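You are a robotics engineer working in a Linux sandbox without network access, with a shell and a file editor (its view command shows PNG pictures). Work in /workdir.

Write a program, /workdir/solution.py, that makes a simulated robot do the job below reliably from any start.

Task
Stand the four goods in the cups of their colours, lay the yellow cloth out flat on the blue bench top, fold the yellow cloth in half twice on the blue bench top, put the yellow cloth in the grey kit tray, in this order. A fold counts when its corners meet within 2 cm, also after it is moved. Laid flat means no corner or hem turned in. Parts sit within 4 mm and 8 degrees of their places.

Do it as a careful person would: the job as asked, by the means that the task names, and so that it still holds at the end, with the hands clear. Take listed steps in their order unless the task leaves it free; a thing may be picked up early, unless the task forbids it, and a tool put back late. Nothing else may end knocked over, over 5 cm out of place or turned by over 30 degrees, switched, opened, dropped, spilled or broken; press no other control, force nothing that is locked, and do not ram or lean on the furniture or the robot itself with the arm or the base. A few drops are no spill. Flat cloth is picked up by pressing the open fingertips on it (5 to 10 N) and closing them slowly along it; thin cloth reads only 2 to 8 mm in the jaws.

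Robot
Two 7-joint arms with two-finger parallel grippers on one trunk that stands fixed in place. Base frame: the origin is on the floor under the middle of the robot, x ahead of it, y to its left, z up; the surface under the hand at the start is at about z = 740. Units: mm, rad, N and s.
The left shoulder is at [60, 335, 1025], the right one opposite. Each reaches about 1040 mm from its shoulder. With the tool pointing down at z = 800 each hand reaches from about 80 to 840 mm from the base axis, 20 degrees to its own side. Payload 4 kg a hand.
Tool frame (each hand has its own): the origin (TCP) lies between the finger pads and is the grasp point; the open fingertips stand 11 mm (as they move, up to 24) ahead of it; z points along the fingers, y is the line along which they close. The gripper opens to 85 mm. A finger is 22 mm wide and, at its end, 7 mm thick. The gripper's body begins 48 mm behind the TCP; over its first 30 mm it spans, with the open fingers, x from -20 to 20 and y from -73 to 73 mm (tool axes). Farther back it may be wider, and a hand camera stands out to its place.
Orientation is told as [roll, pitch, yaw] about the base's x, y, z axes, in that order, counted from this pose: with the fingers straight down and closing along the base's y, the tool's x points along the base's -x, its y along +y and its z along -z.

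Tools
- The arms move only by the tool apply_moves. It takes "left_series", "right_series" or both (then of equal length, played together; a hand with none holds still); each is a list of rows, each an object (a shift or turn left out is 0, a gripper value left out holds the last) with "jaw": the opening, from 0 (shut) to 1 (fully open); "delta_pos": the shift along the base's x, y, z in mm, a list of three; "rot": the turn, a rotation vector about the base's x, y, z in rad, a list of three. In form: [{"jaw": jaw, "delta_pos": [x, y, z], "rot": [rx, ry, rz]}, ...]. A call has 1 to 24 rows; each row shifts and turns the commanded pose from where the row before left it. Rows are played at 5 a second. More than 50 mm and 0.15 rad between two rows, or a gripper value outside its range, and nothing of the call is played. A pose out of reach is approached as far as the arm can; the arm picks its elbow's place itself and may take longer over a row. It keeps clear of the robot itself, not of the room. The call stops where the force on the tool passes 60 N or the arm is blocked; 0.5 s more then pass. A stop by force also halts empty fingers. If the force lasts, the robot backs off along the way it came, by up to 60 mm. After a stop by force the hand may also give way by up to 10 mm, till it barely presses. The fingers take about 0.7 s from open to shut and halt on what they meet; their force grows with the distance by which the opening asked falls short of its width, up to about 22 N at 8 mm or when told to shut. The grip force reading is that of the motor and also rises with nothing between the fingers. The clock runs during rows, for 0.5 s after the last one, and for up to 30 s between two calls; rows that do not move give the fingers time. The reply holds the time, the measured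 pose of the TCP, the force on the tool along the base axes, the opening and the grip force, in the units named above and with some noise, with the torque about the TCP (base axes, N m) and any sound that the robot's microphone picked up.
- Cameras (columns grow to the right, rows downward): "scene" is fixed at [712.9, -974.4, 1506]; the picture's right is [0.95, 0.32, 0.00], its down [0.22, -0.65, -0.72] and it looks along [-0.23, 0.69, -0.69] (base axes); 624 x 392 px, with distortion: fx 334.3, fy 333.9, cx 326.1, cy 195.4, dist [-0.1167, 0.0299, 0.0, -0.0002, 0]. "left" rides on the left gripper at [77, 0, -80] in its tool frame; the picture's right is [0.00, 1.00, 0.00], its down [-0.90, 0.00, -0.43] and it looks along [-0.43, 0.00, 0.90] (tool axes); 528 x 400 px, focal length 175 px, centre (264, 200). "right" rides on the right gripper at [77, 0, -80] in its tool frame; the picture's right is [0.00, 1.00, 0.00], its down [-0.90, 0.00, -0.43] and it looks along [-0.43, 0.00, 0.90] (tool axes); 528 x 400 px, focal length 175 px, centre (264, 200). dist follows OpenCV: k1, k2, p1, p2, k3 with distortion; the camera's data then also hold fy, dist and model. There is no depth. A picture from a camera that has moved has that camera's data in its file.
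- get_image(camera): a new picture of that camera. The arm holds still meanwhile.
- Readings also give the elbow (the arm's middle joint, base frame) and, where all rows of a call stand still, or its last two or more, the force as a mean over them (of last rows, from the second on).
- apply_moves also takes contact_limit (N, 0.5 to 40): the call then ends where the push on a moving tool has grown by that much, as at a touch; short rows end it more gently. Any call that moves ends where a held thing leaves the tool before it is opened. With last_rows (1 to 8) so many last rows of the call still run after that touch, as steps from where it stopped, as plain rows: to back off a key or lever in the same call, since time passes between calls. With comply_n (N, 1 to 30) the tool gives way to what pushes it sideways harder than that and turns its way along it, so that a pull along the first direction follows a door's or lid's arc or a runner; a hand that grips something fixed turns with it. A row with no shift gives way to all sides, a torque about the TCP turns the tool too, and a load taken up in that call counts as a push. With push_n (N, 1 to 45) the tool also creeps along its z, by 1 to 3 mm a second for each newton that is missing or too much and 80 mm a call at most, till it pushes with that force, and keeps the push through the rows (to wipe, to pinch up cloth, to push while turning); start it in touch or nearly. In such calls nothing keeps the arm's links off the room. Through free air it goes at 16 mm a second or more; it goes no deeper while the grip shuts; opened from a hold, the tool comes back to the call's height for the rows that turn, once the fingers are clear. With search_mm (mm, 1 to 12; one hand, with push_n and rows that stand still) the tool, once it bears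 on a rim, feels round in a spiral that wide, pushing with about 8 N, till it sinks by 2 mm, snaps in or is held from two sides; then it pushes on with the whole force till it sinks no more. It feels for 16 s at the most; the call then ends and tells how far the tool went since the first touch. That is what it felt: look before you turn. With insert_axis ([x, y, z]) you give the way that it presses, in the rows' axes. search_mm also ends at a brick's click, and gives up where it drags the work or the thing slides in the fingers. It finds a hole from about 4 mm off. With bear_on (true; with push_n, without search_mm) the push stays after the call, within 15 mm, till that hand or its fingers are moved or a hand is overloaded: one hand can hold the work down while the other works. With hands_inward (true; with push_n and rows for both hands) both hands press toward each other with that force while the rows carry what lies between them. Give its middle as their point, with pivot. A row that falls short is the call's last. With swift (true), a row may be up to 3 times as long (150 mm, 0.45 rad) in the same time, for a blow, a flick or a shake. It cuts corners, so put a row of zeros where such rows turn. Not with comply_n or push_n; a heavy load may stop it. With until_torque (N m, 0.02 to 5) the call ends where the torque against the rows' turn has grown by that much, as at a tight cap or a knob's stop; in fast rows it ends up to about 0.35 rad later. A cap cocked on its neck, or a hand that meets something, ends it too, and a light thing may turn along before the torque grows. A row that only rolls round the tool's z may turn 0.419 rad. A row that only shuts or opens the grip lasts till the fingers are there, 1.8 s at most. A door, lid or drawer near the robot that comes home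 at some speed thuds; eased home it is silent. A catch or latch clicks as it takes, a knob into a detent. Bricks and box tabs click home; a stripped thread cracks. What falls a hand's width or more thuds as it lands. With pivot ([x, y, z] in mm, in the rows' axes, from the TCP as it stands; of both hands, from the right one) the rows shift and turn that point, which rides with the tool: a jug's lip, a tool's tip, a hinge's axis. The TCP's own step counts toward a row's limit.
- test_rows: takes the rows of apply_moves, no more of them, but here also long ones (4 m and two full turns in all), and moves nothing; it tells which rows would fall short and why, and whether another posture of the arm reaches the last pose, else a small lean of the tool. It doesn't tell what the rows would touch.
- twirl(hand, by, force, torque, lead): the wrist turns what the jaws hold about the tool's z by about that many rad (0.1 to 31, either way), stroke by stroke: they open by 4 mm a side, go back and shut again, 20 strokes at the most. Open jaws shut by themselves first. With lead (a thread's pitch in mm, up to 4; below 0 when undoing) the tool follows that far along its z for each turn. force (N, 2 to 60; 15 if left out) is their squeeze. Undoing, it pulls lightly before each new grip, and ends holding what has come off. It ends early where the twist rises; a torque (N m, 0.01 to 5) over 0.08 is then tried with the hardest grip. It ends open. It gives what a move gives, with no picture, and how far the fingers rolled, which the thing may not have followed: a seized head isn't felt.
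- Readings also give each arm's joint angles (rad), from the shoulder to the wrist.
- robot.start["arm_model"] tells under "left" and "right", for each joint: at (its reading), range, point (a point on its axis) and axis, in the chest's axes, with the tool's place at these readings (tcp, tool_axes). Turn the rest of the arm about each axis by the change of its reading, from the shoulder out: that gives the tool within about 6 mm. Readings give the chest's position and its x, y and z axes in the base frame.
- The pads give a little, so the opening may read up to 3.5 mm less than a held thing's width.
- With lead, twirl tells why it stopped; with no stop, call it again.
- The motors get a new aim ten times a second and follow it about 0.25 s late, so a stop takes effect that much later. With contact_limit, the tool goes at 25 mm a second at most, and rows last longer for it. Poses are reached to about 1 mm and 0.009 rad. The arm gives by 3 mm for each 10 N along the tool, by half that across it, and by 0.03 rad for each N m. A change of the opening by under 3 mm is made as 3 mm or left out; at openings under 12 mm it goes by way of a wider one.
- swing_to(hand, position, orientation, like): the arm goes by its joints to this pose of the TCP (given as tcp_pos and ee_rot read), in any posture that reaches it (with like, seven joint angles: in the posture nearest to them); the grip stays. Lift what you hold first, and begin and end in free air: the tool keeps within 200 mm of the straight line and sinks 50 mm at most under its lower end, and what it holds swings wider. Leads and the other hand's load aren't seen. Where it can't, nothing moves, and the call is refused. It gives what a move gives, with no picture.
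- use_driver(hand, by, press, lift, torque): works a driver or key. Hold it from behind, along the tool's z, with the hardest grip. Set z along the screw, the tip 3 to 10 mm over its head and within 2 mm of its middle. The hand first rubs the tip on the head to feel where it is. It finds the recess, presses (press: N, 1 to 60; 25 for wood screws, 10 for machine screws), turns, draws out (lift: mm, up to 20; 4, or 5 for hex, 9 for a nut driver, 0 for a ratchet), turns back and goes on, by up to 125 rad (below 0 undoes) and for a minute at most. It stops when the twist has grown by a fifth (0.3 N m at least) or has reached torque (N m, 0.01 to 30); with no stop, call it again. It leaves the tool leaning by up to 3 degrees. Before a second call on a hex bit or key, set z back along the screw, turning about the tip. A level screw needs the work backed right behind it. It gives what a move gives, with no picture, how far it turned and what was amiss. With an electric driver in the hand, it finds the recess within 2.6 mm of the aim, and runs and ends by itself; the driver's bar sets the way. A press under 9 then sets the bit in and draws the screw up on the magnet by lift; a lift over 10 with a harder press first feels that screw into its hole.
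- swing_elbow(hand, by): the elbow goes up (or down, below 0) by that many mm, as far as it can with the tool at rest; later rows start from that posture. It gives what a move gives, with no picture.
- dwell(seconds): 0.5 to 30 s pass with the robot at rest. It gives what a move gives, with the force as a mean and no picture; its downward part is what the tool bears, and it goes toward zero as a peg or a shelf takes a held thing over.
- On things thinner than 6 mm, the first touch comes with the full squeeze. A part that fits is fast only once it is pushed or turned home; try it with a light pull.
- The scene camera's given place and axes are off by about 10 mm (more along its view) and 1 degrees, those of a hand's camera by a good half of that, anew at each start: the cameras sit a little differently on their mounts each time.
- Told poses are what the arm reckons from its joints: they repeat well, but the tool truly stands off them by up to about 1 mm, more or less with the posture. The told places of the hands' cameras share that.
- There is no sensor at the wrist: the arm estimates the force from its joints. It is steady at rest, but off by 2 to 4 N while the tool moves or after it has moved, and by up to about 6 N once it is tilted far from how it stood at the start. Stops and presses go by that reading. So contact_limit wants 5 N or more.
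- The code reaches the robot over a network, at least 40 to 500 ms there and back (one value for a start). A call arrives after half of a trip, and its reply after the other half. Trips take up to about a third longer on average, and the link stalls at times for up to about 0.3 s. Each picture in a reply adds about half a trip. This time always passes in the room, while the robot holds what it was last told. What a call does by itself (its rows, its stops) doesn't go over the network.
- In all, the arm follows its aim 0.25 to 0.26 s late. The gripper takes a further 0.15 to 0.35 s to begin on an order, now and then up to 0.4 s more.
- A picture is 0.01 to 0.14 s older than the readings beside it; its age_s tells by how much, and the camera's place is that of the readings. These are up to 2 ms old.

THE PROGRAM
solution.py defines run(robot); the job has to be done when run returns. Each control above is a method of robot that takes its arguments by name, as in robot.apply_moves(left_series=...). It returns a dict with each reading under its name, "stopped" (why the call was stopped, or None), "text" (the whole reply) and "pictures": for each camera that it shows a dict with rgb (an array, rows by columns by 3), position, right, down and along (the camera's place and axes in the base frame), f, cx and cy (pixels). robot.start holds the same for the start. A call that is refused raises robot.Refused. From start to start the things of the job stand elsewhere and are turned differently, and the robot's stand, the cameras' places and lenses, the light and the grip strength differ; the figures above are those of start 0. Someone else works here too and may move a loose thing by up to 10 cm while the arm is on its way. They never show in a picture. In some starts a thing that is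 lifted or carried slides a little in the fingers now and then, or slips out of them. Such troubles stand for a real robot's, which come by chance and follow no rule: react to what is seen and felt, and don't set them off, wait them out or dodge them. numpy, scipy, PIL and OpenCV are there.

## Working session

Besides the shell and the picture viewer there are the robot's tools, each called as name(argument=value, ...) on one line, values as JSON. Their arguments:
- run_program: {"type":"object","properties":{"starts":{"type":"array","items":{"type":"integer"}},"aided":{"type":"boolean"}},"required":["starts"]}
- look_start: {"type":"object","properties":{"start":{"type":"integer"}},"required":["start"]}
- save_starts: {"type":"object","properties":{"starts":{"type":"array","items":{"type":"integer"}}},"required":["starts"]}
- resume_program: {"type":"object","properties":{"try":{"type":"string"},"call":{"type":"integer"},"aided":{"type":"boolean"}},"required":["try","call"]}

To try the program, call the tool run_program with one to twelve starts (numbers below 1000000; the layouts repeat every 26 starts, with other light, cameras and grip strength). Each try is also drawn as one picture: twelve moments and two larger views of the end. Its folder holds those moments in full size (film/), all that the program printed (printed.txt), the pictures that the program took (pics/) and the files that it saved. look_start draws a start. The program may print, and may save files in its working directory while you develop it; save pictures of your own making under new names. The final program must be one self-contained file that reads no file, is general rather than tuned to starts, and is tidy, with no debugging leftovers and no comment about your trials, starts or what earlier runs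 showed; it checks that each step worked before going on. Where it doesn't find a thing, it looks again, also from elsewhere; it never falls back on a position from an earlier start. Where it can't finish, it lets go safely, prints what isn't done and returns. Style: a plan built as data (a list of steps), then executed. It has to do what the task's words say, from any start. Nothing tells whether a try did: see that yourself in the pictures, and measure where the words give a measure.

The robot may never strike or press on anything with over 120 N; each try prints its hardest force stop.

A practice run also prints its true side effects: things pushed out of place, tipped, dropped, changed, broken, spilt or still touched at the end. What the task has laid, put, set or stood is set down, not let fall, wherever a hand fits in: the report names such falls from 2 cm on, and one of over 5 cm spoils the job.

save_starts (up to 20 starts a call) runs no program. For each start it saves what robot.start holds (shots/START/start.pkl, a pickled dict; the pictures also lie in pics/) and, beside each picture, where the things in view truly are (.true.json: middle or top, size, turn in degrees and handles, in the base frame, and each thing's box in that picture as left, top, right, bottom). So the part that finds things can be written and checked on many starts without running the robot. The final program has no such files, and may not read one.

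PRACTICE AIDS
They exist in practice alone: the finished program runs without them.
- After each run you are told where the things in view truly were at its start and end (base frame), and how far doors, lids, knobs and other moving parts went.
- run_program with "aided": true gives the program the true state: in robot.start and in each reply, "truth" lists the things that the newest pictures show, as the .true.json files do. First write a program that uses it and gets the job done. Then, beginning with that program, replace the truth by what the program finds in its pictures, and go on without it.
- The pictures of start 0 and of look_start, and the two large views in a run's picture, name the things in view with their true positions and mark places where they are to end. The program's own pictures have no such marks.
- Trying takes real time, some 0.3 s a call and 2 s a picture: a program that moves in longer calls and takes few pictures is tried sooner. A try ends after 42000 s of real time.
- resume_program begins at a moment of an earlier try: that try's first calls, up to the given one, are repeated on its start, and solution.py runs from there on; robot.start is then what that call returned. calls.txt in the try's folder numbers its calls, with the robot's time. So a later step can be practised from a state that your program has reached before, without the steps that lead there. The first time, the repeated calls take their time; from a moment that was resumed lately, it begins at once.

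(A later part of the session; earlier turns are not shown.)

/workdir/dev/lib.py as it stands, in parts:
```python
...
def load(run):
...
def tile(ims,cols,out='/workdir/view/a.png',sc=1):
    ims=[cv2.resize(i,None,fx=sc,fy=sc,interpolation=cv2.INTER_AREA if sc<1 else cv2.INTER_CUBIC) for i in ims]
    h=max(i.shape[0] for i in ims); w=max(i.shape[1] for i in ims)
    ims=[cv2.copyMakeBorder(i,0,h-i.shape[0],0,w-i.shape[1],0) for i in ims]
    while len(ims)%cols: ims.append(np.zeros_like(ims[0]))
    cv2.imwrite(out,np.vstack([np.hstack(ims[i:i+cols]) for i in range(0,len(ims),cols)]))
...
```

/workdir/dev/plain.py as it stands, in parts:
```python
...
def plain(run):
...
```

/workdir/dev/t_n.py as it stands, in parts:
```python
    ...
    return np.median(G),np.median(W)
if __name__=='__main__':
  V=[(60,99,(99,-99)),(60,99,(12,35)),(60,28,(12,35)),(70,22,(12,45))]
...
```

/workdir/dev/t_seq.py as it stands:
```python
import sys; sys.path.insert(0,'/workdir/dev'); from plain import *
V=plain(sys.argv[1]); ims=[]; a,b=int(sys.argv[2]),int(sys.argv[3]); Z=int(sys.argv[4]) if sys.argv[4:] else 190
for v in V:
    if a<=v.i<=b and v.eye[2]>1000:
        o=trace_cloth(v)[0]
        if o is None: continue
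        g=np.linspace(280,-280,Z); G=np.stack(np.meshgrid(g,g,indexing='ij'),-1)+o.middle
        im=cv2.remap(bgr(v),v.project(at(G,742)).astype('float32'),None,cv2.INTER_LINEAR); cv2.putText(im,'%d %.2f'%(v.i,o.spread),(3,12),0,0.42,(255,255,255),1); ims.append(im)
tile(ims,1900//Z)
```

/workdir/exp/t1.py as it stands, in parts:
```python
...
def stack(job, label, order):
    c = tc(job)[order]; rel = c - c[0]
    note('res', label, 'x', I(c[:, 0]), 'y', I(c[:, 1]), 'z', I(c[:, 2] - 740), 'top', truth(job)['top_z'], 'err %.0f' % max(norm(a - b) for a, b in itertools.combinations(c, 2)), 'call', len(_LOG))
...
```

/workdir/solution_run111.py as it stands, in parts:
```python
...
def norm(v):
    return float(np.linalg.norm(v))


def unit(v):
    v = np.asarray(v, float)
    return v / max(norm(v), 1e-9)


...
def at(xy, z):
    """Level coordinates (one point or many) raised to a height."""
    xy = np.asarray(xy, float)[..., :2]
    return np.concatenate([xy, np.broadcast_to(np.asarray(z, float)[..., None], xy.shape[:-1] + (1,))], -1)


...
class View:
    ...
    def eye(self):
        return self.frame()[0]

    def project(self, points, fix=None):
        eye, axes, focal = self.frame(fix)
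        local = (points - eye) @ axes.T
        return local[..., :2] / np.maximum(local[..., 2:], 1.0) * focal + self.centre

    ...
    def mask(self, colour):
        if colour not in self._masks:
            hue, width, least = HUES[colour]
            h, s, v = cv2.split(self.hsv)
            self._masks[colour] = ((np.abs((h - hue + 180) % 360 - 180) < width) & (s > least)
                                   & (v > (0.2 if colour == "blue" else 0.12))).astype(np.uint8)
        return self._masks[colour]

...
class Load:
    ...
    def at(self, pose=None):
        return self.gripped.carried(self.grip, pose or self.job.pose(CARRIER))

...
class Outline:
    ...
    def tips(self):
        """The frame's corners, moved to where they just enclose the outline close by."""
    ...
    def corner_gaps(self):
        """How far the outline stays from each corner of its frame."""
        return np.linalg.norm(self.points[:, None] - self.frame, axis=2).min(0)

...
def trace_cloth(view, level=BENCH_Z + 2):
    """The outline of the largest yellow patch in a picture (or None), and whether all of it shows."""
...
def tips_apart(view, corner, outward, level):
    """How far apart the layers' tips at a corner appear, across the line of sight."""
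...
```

View /workdir/view/a.png

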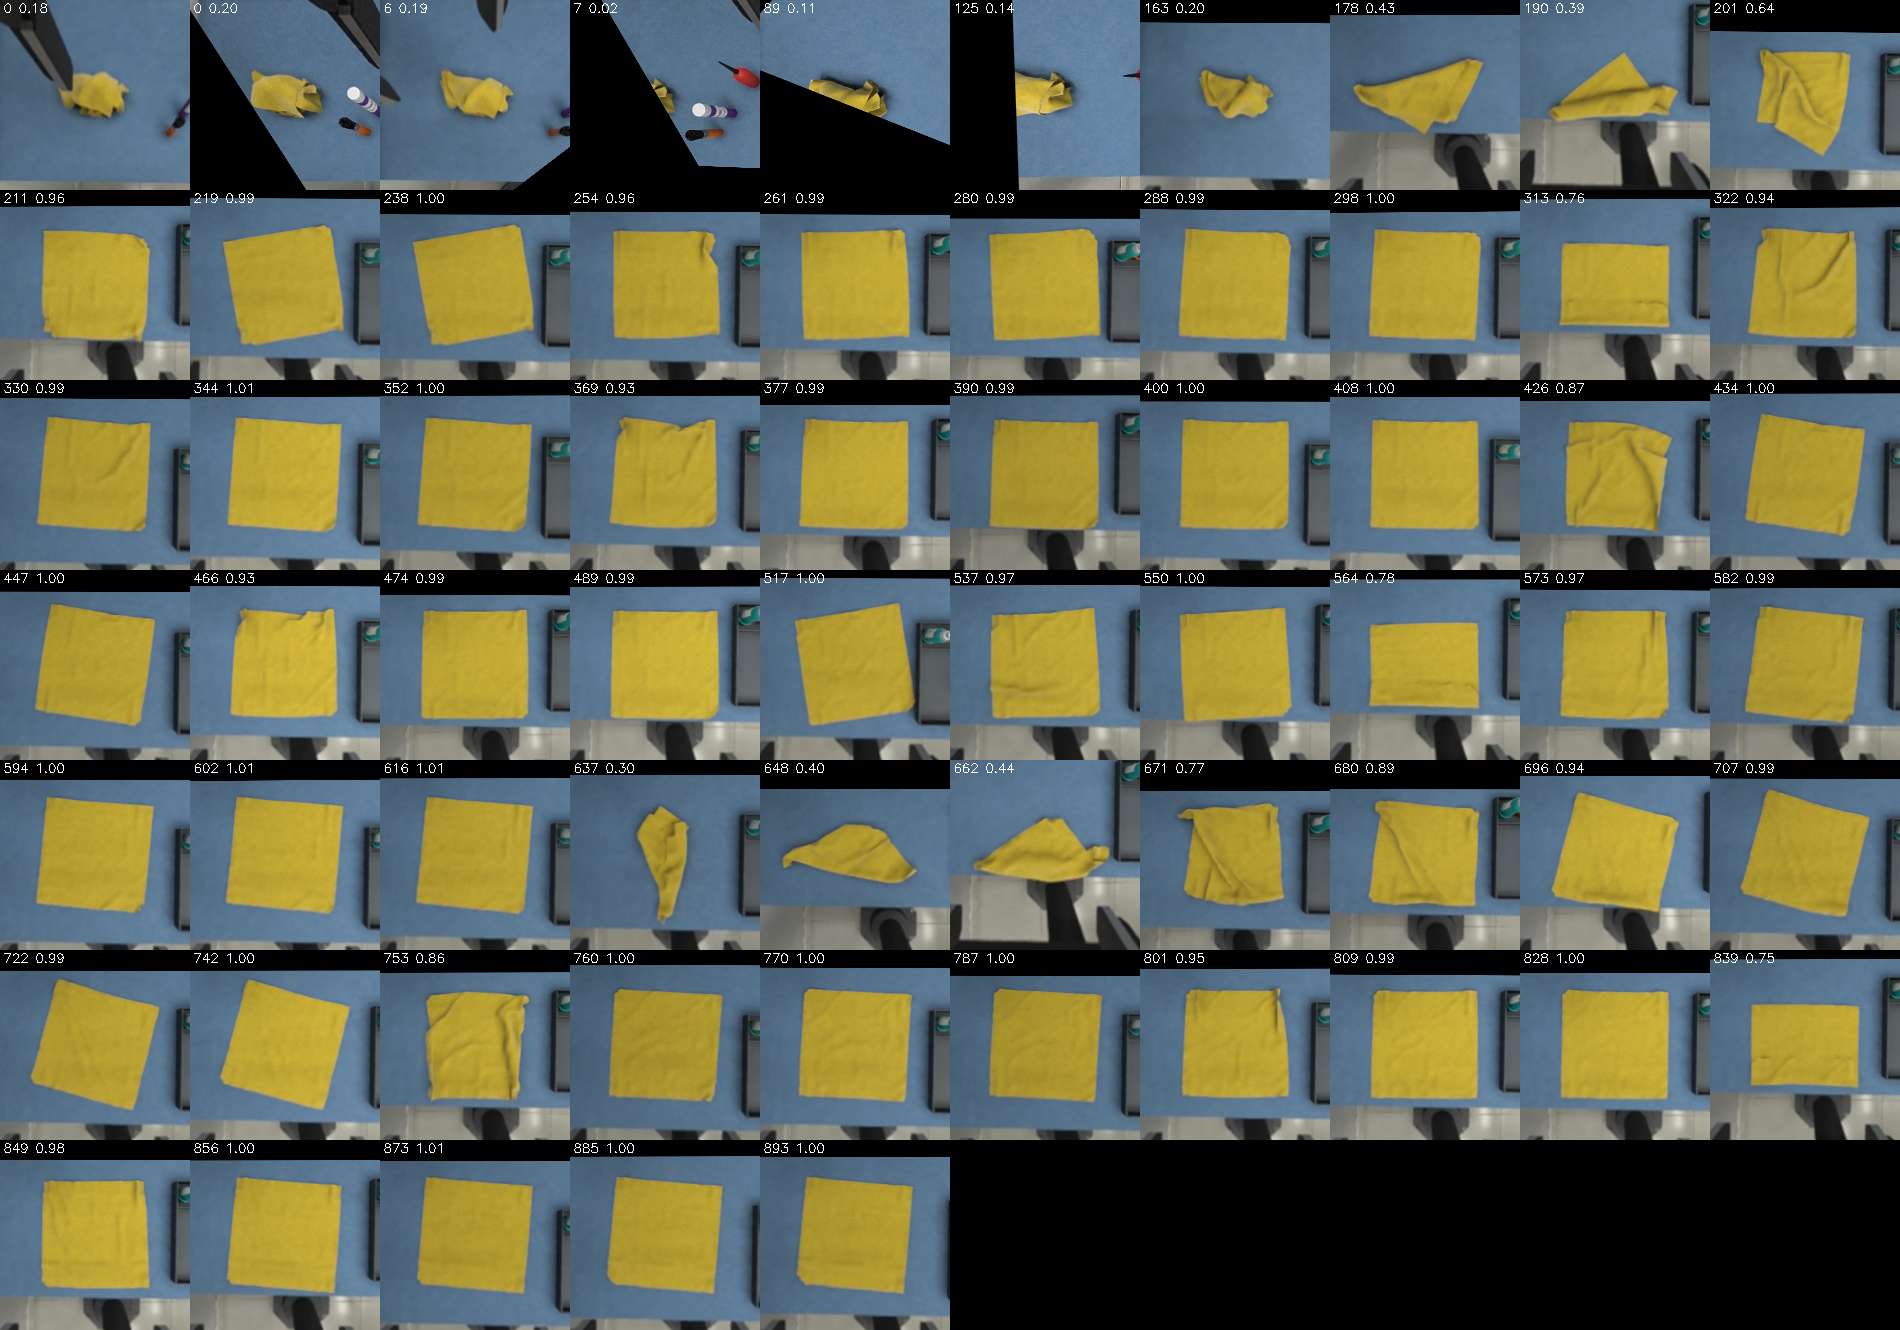

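```bash
cd /workdir; cat dev/t_flat.py; python3 dev/t_seq.py 111_start216 160 830 158; cp view/a.png view/b.png; grep -n -E " (1595|3520)\.[0-9] s" runs/111_start219/calls.txt | head -3;  python3 dev/t_seq.py 111_start219 730 1620 158
```

```text
import sys; sys.path.insert(0,'/workdir/dev'); from plain import *
ims=[]; Z=310
def top(v,o,t):
    g=np.linspace(200,-200,Z); G=np.stack(np.meshgrid(g,g,indexing='ij'),-1)+o.middle
    im=cv2.remap(bgr(v),v.project(at(G,742)).astype('float32'),None,cv2.INTER_CUBIC); s=np.sort(np.linalg.norm(np.roll(o.tips,-1,0)-o.tips,axis=1))
    cv2.putText(im,'%s #%d %.2f %s'%(t,v.i,o.spread,' '.join('%.0f'%x for x in s)),(3,12),0,0.42,(255,255,255),1); return im
for d in sorted(glob.glob('/workdir/runs/%s_*'%sys.argv[1])):
    V=[(v,trace_cloth(v)[0]) for v in plain(os.path.basename(d)) if v.eye[2]>1000 and v.i>100]; V=[x for x in V if x[1]]
    ks=[k for k in range(len(V)-1) if V[k][1].spread>0.9 and 0.42<V[k+1][1].spread<0.58]
    if ks: ims+=[top(*V[ks[-1]],d[-3:]),top(*V[ks[-1]+1],d[-3:])]
tile(ims,6)
1558:1558 3520.4 s apply_moves
1559:1559 3520.6 s get_image
```

View /workdir/view/b.png

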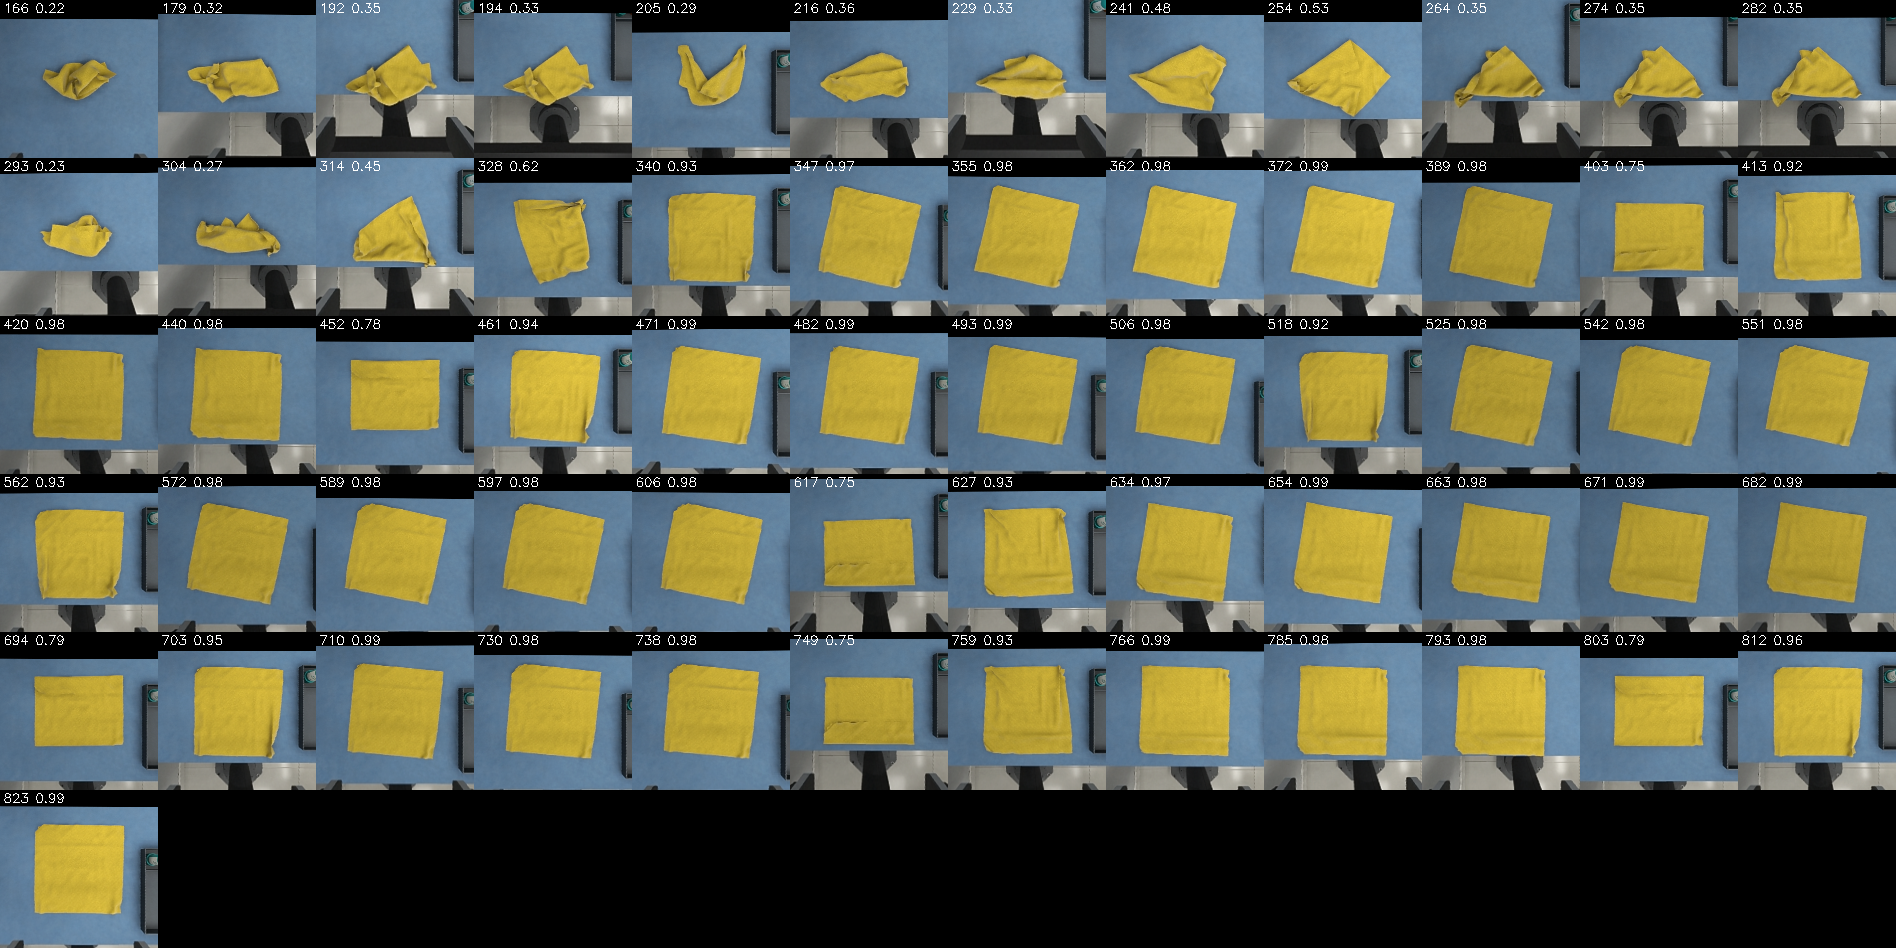

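View /workdir/view/a.png

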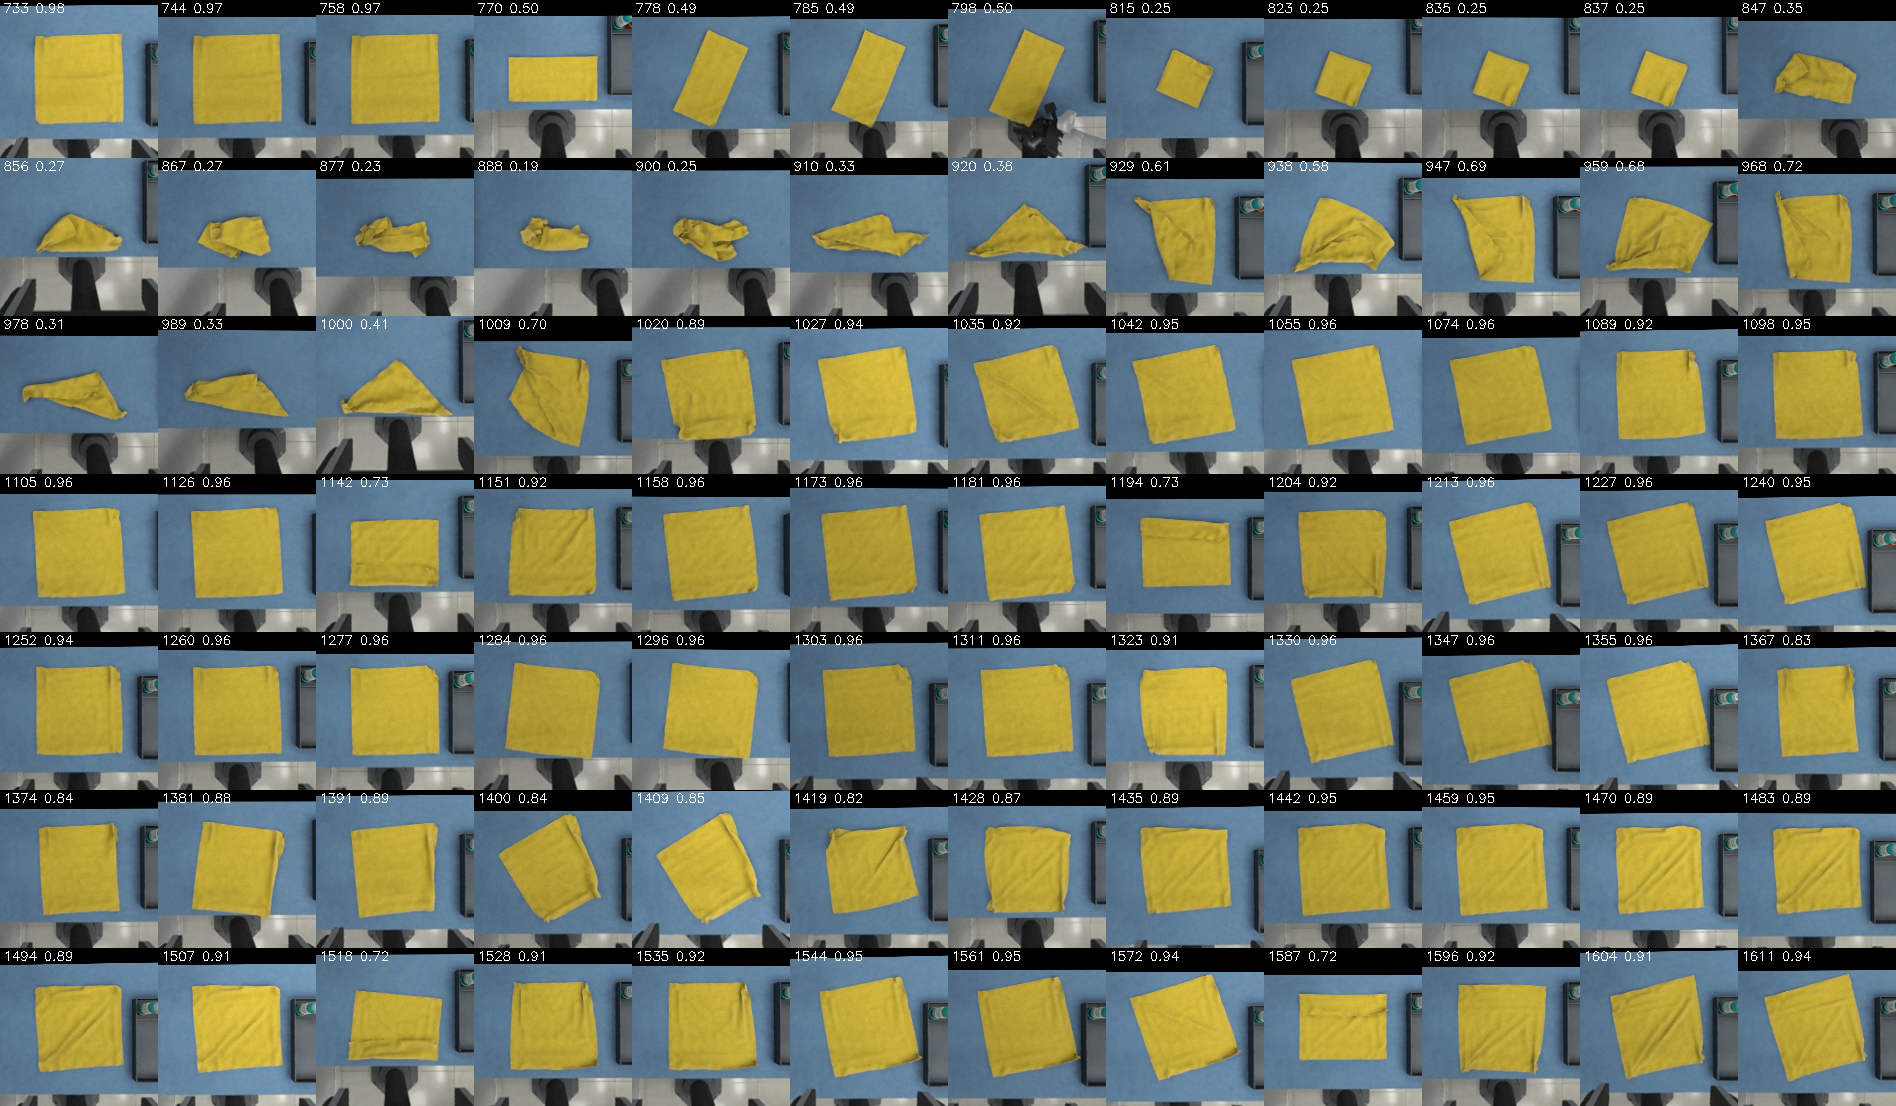

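```bash
cd /workdir; cat > dev/stows.py <<'E'
# all stows of unaided runs -> dev/stows.pkl: bench top view + close-ups, presented view, glances, tray view + close-ups
import sys; sys.path.insert(0,'/workdir/dev'); from plain import *
from multiprocessing import Pool
pack=lambda v:(v.hand,vars(v.camera),v.p,v.tcp)
def one(d):
    run=os.path.basename(d); V=plain(run); out=[]
    def close(k): return k<len(V)-2 and all(v.told_axes[2,2]>-0.75 and v.eye[2]<900 and v.hand==V[k].hand for v in V[k:k+3]) and V[k+2].i-V[k].i<=5 and V[k].i>200 and V[k].mask("yellow").sum()>3000
    for k in range(1,len(V)):
        if not close(k) or V[k-1].hand=='right': continue
        R=[j for j in range(k+3,len(V)) if V[j].hand=='right' and V[j].eye[2]>900 and V[j].i<V[k].i+90]
        if not R or any((trace_cloth(v)[0] or 0) and not 0.18<trace_cloth(v)[0].spread<0.31 for v in V[k+3:R[0]]): continue
        T=[j for j in R if V[j-1].hand=='left' and j>R[0]]
        if not T: continue
        t=T[0]
        out.append(dict(name='%s#%d'%(run[-3:],V[t].i),run=run,bench=pack(V[k-1]),bclose=[pack(v) for v in V[k:k+3]],shown=pack(V[R[0]-1]),glances=[pack(v) for v in V[R[0]:t] if v.hand=='left'],tray=pack(V[t]),tclose=[pack(v) for v in V[t+1:t+4]] if close(t+1) else None,last=t+9>len(V)))
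    return out
if __name__=='__main__':
    S=sum(Pool(2).map(one,[d for n in sys.argv[1:] for d in sorted(glob.glob('/workdir/runs/%s_*'%n))]),[])
    pickle.dump(S,open('/workdir/dev/stows.pkl','wb')); print(len(S),[s['name']+'*'*(s['tclose'] is None) for s in S])
E
cat > dev/t_q.py <<'E'
import sys,re; sys.path.insert(0,'/workdir/dev'); from plain import *
S=pickle.load(open('/workdir/dev/stows.pkl','rb')); Z=int(sys.argv[2]) if sys.argv[2:] else 315; ims=[]
def top(p,z,t):
    v=mk(p); o=trace_cloth(v,z)[0]; g=np.linspace(125,-125,Z); G=np.stack(np.meshgrid(g,g,indexing='ij'),-1)+o.middle
    im=cv2.remap(bgr(v),v.project(at(G,z)).astype('float32'),None,cv2.INTER_CUBIC).astype(float); m=np.median(im[Z//2-20:Z//2+20,Z//2-20:Z//2+20,1:]); im=np.clip((im/m)**1.6*195,0,255).astype(np.uint8)
    s=np.sort(np.linalg.norm(np.roll(o.tips,-1,0)-o.tips,axis=1))-157.5
    cv2.putText(im,'%s %.0f %.0f gap %.0f'%(t,s[0],s[-1],o.corner_gaps.max()),(3,12),0,0.42,(255,255,255),1); return im
def near(ps,p,z):
    if not ps: return np.zeros((Z,Z,3),np.uint8)
    o=trace_cloth(mk(p),z if z>746 else 742)[0]; vs=[mk(q) for q in ps]; v=vs[1]
    corner=o.tips[np.linalg.norm(o.tips-v.eye[:2],axis=1).argmin()]; out=unit(corner-o.middle); gaps=[tips_apart(w,corner,out,z) for w in vs]
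    h=80; m=np.clip(v.project(at(corner-12*out,z)).astype(int),h,v.size-h); im=np.clip(bgr(v)*1.25,0,255).astype(np.uint8)
    im=cv2.resize(im[m[1]-h:m[1]+h,m[0]-h:m[0]+h],(Z,Z),interpolation=cv2.INTER_CUBIC)
    cv2.putText(im,' '.join('%.0f'%g for g in gaps),(4,14),0,0.5,(255,255,255),1); return im
if __name__=='__main__':
  for s in S:
    if re.search(sys.argv[1],s['run'][:4]+s['name']+'*'*(s['tclose'] is None)):
        ims+=[top(s['bench'],742,s['name']),near(s['bclose'],s['bench'],745),top(s['shown'],742,''),top(s['glances'][-1],742,'n%d'%len(s['glances'])),top(s['tray'],749,''),near(s['tclose'],s['tray'],749)]
  tile(ims,6)
E
python3 dev/stows.py 109 110 111; python3 dev/t_q.py '(193|209|219|221|224).*\*'
```

```text
47 ['193#483*', '193#776', '194#421', '195#949', '196#393', '197#603', '198#360', '199#397', '199#619', '200#380', '201#585', '201#914', '202#466', '202#1177', '202#1789', '203#479', '204#529', '205#352', '206#1110*', '206#1468*', '206#1816*', '206#2017', '207#346', '208#504', '209#377*', '209#700', '210#484', '210#1092', '211#503', '212#912', '212#1421', '213#502', '218#1531', '214#350', '215#1063', '216#970', '217#515', '219#557*', '220#388', '221#384', '221#717*', '222#414', '222#644', '223#424', '224#376*', '224#681', '224#1221']
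```

View /workdir/view/a.png

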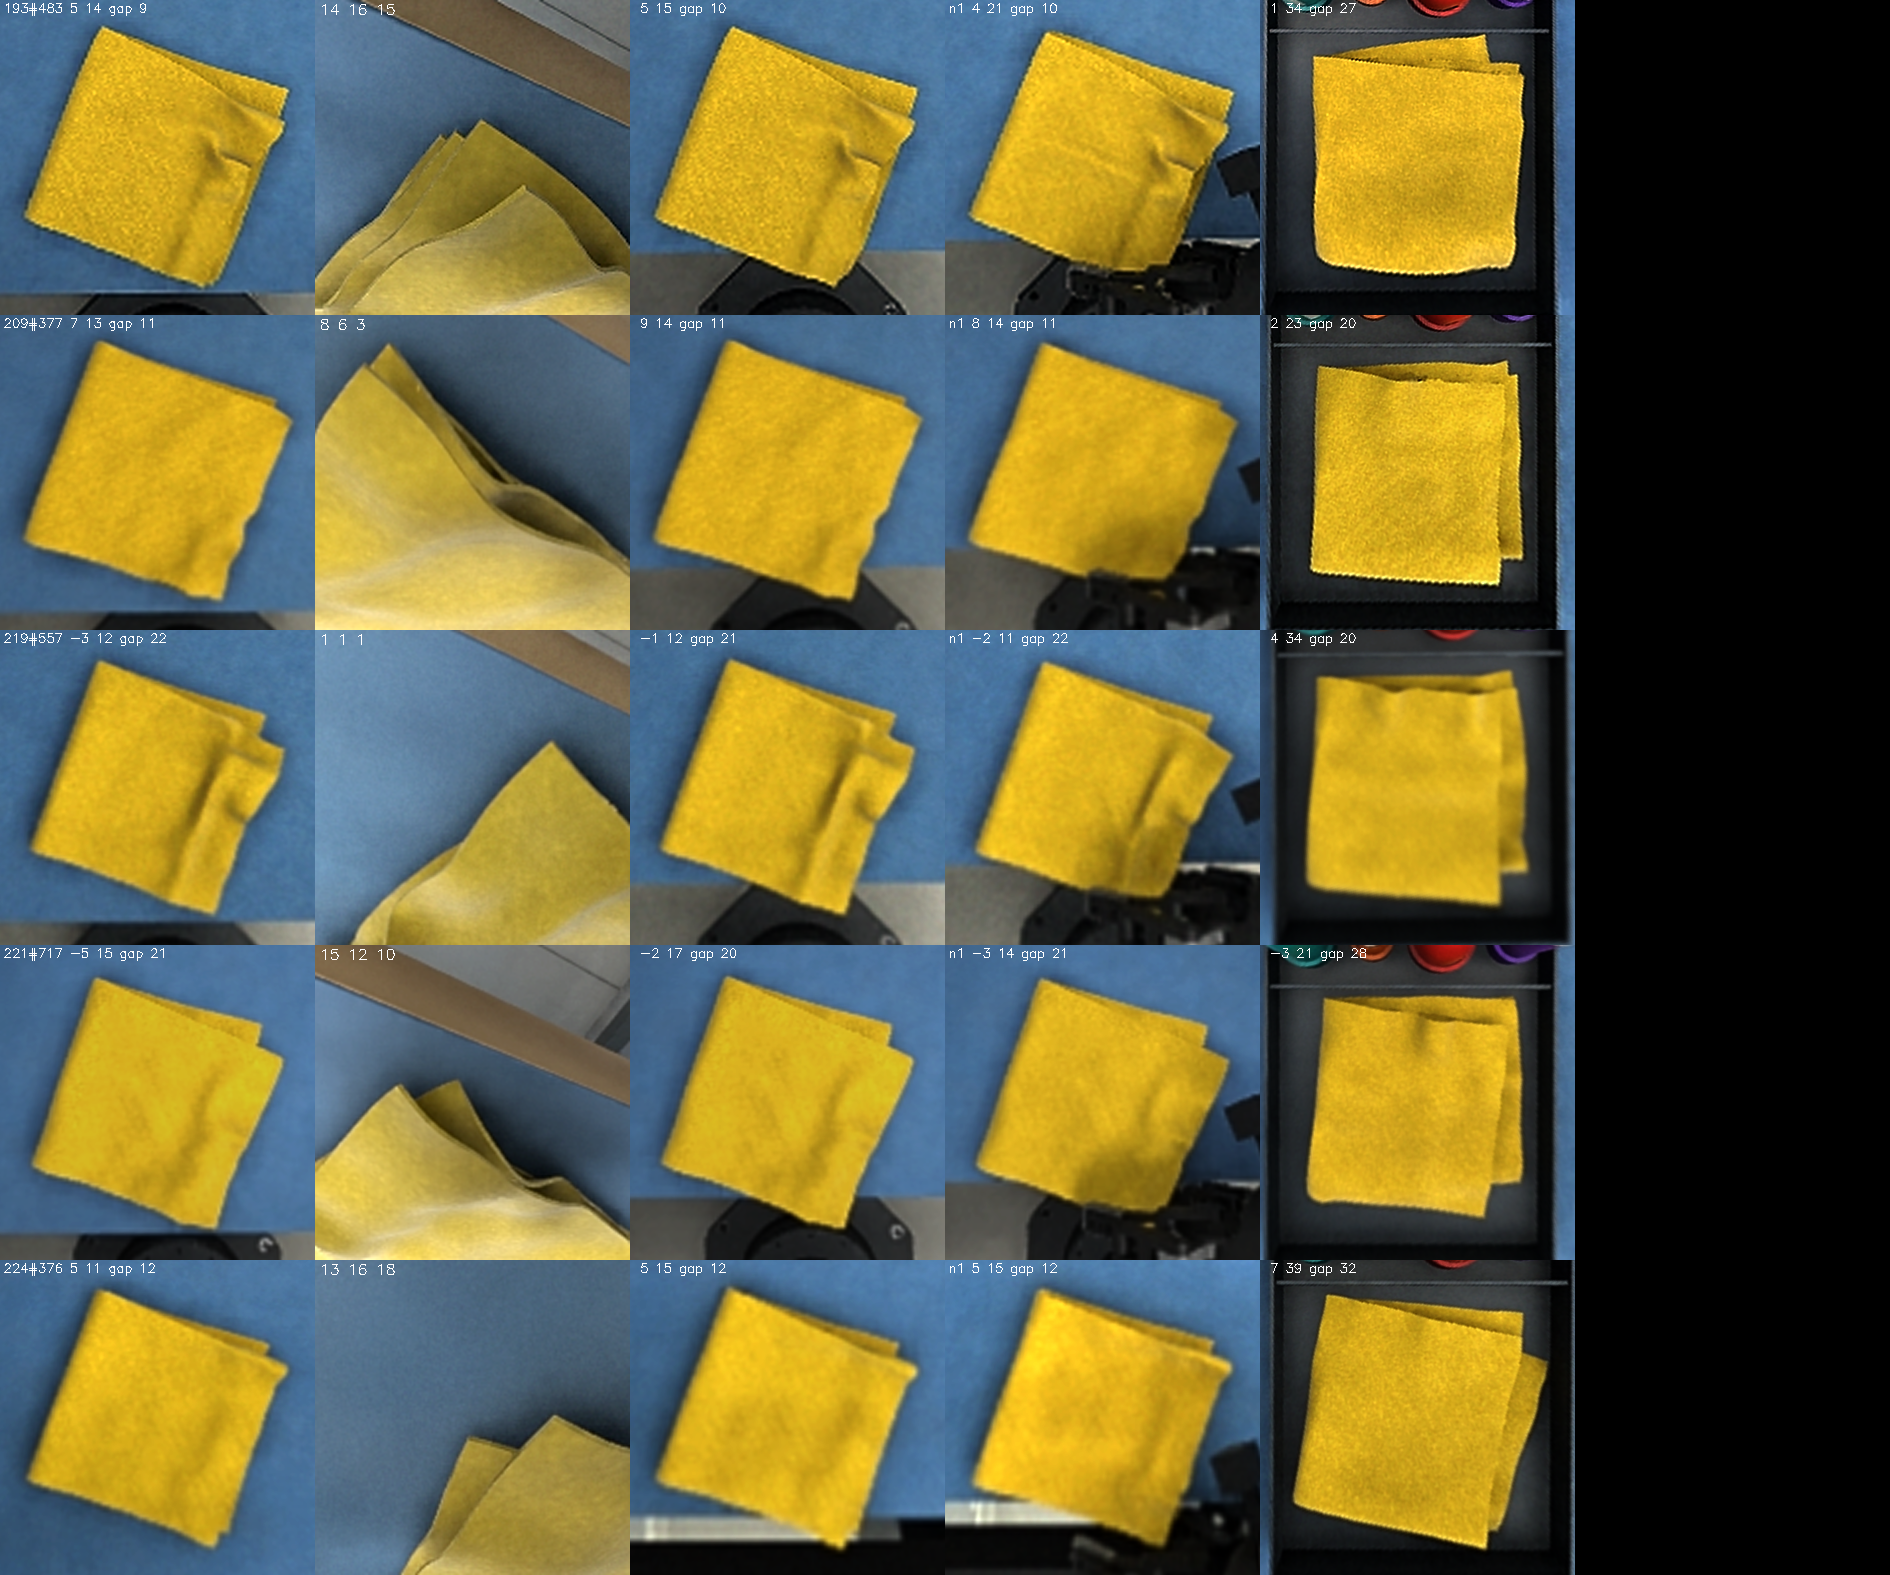

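```bash
cd /workdir; python3 dev/t_q.py '111_(214|215|216|217|220|221#384)$|111_(214|215|216|217|220)#'; cp view/a.png view/b.png;  python3 dev/t_q.py '111_(222|223|224#681|224#1221)|201#585'; cat dev/t_e.py
```

```text
# per-layer corner offsets (out from crease 1, out from crease 2, up); layers in their true order on the bench, bottom first: t_e.py NNN..
import sys,glob,pickle,re,numpy as np
rows={}; KS=('fold2','near','down','stowed')
def flush(d,st,order):
    if 'fold2' not in st: return
    out=[]
    for k in KS:
        if k not in st: continue
        c=np.array(st[k]['own_corners'])[order]; tray=k in('down','stowed')
        if tray and 'stowed' not in st: continue
        ref=st['stowed'] if tray else st[k]
        u=np.array(ref['own_corners']).mean(0)[:2]-ref['centre'][:2]; a=np.arctan2(u[1],u[0]); s=(np.pi/4,-np.pi/4) if tray else (-np.pi/4,np.pi/4)
        A=np.array([[np.cos(a+x),np.sin(a+x)] for x in s])
        r=np.c_[(c[:,:2]-c[:,:2].mean(0))@A.T,c[:,2]-(744 if tray else 740)]; rows.setdefault(k,[]).append(r)
        out.append('%2d:'%np.linalg.norm(c[:,None]-c,axis=2).max()+' '.join('%3d,%3d,%2d'%tuple(np.round(x)) for x in r))
    print(d[-3:],' |'.join(out))
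for n in sys.argv[1:]:
 for d in sorted(glob.glob('/workdir/runs/%s_*'%n)):
    L=pickle.load(open(d+'/log.pkl','rb'))
    def tr(i):
        for e in L[i::-1]:
            for t in e[1].get('truth') or []:
                if 'own_corners' in t: return t
    st={}; order=None
    for line in open(d+'/dbg.txt'):
        m=re.match(r'## hold (\d+) (\{.*?\}).* fold ',line)
        if m:
            flush(d,st,order); st={}; g=eval(m[2]); l,r=np.array(g['left'][:2]),np.array(g['right'][:2]); c=np.array(tr(int(m[1]))['own_corners'])[:,:2]
            e=l-r; upper=e[0]*(c-r)[:,1]-e[1]*(c-r)[:,0]>0
        m=re.match(r'## (?:res )?(folded|near|stowed|under|down)(?: bench)? call (\d+)',line)
        if not m: continue
        t=tr(min(int(m[2]),len(L)-1)); c=np.array(t['own_corners']); D=np.linalg.norm(c[:,None]-c,axis=2).max()
        if m[1]=='under' and D>150: near=c[:,0]<np.median(c[:,0]); order=np.argsort(np.where(near,3-upper,upper))
        if D<150: st['fold2' if m[1]=='folded' else m[1]]=t
    flush(d,st,order)
for f in (np.median,np.std): print('   ',' |'.join('   '+' '.join('%3d,%3d,%2d'%tuple(np.round(x)) for x in f(rows[k],0)) for k in KS if k in rows))
```

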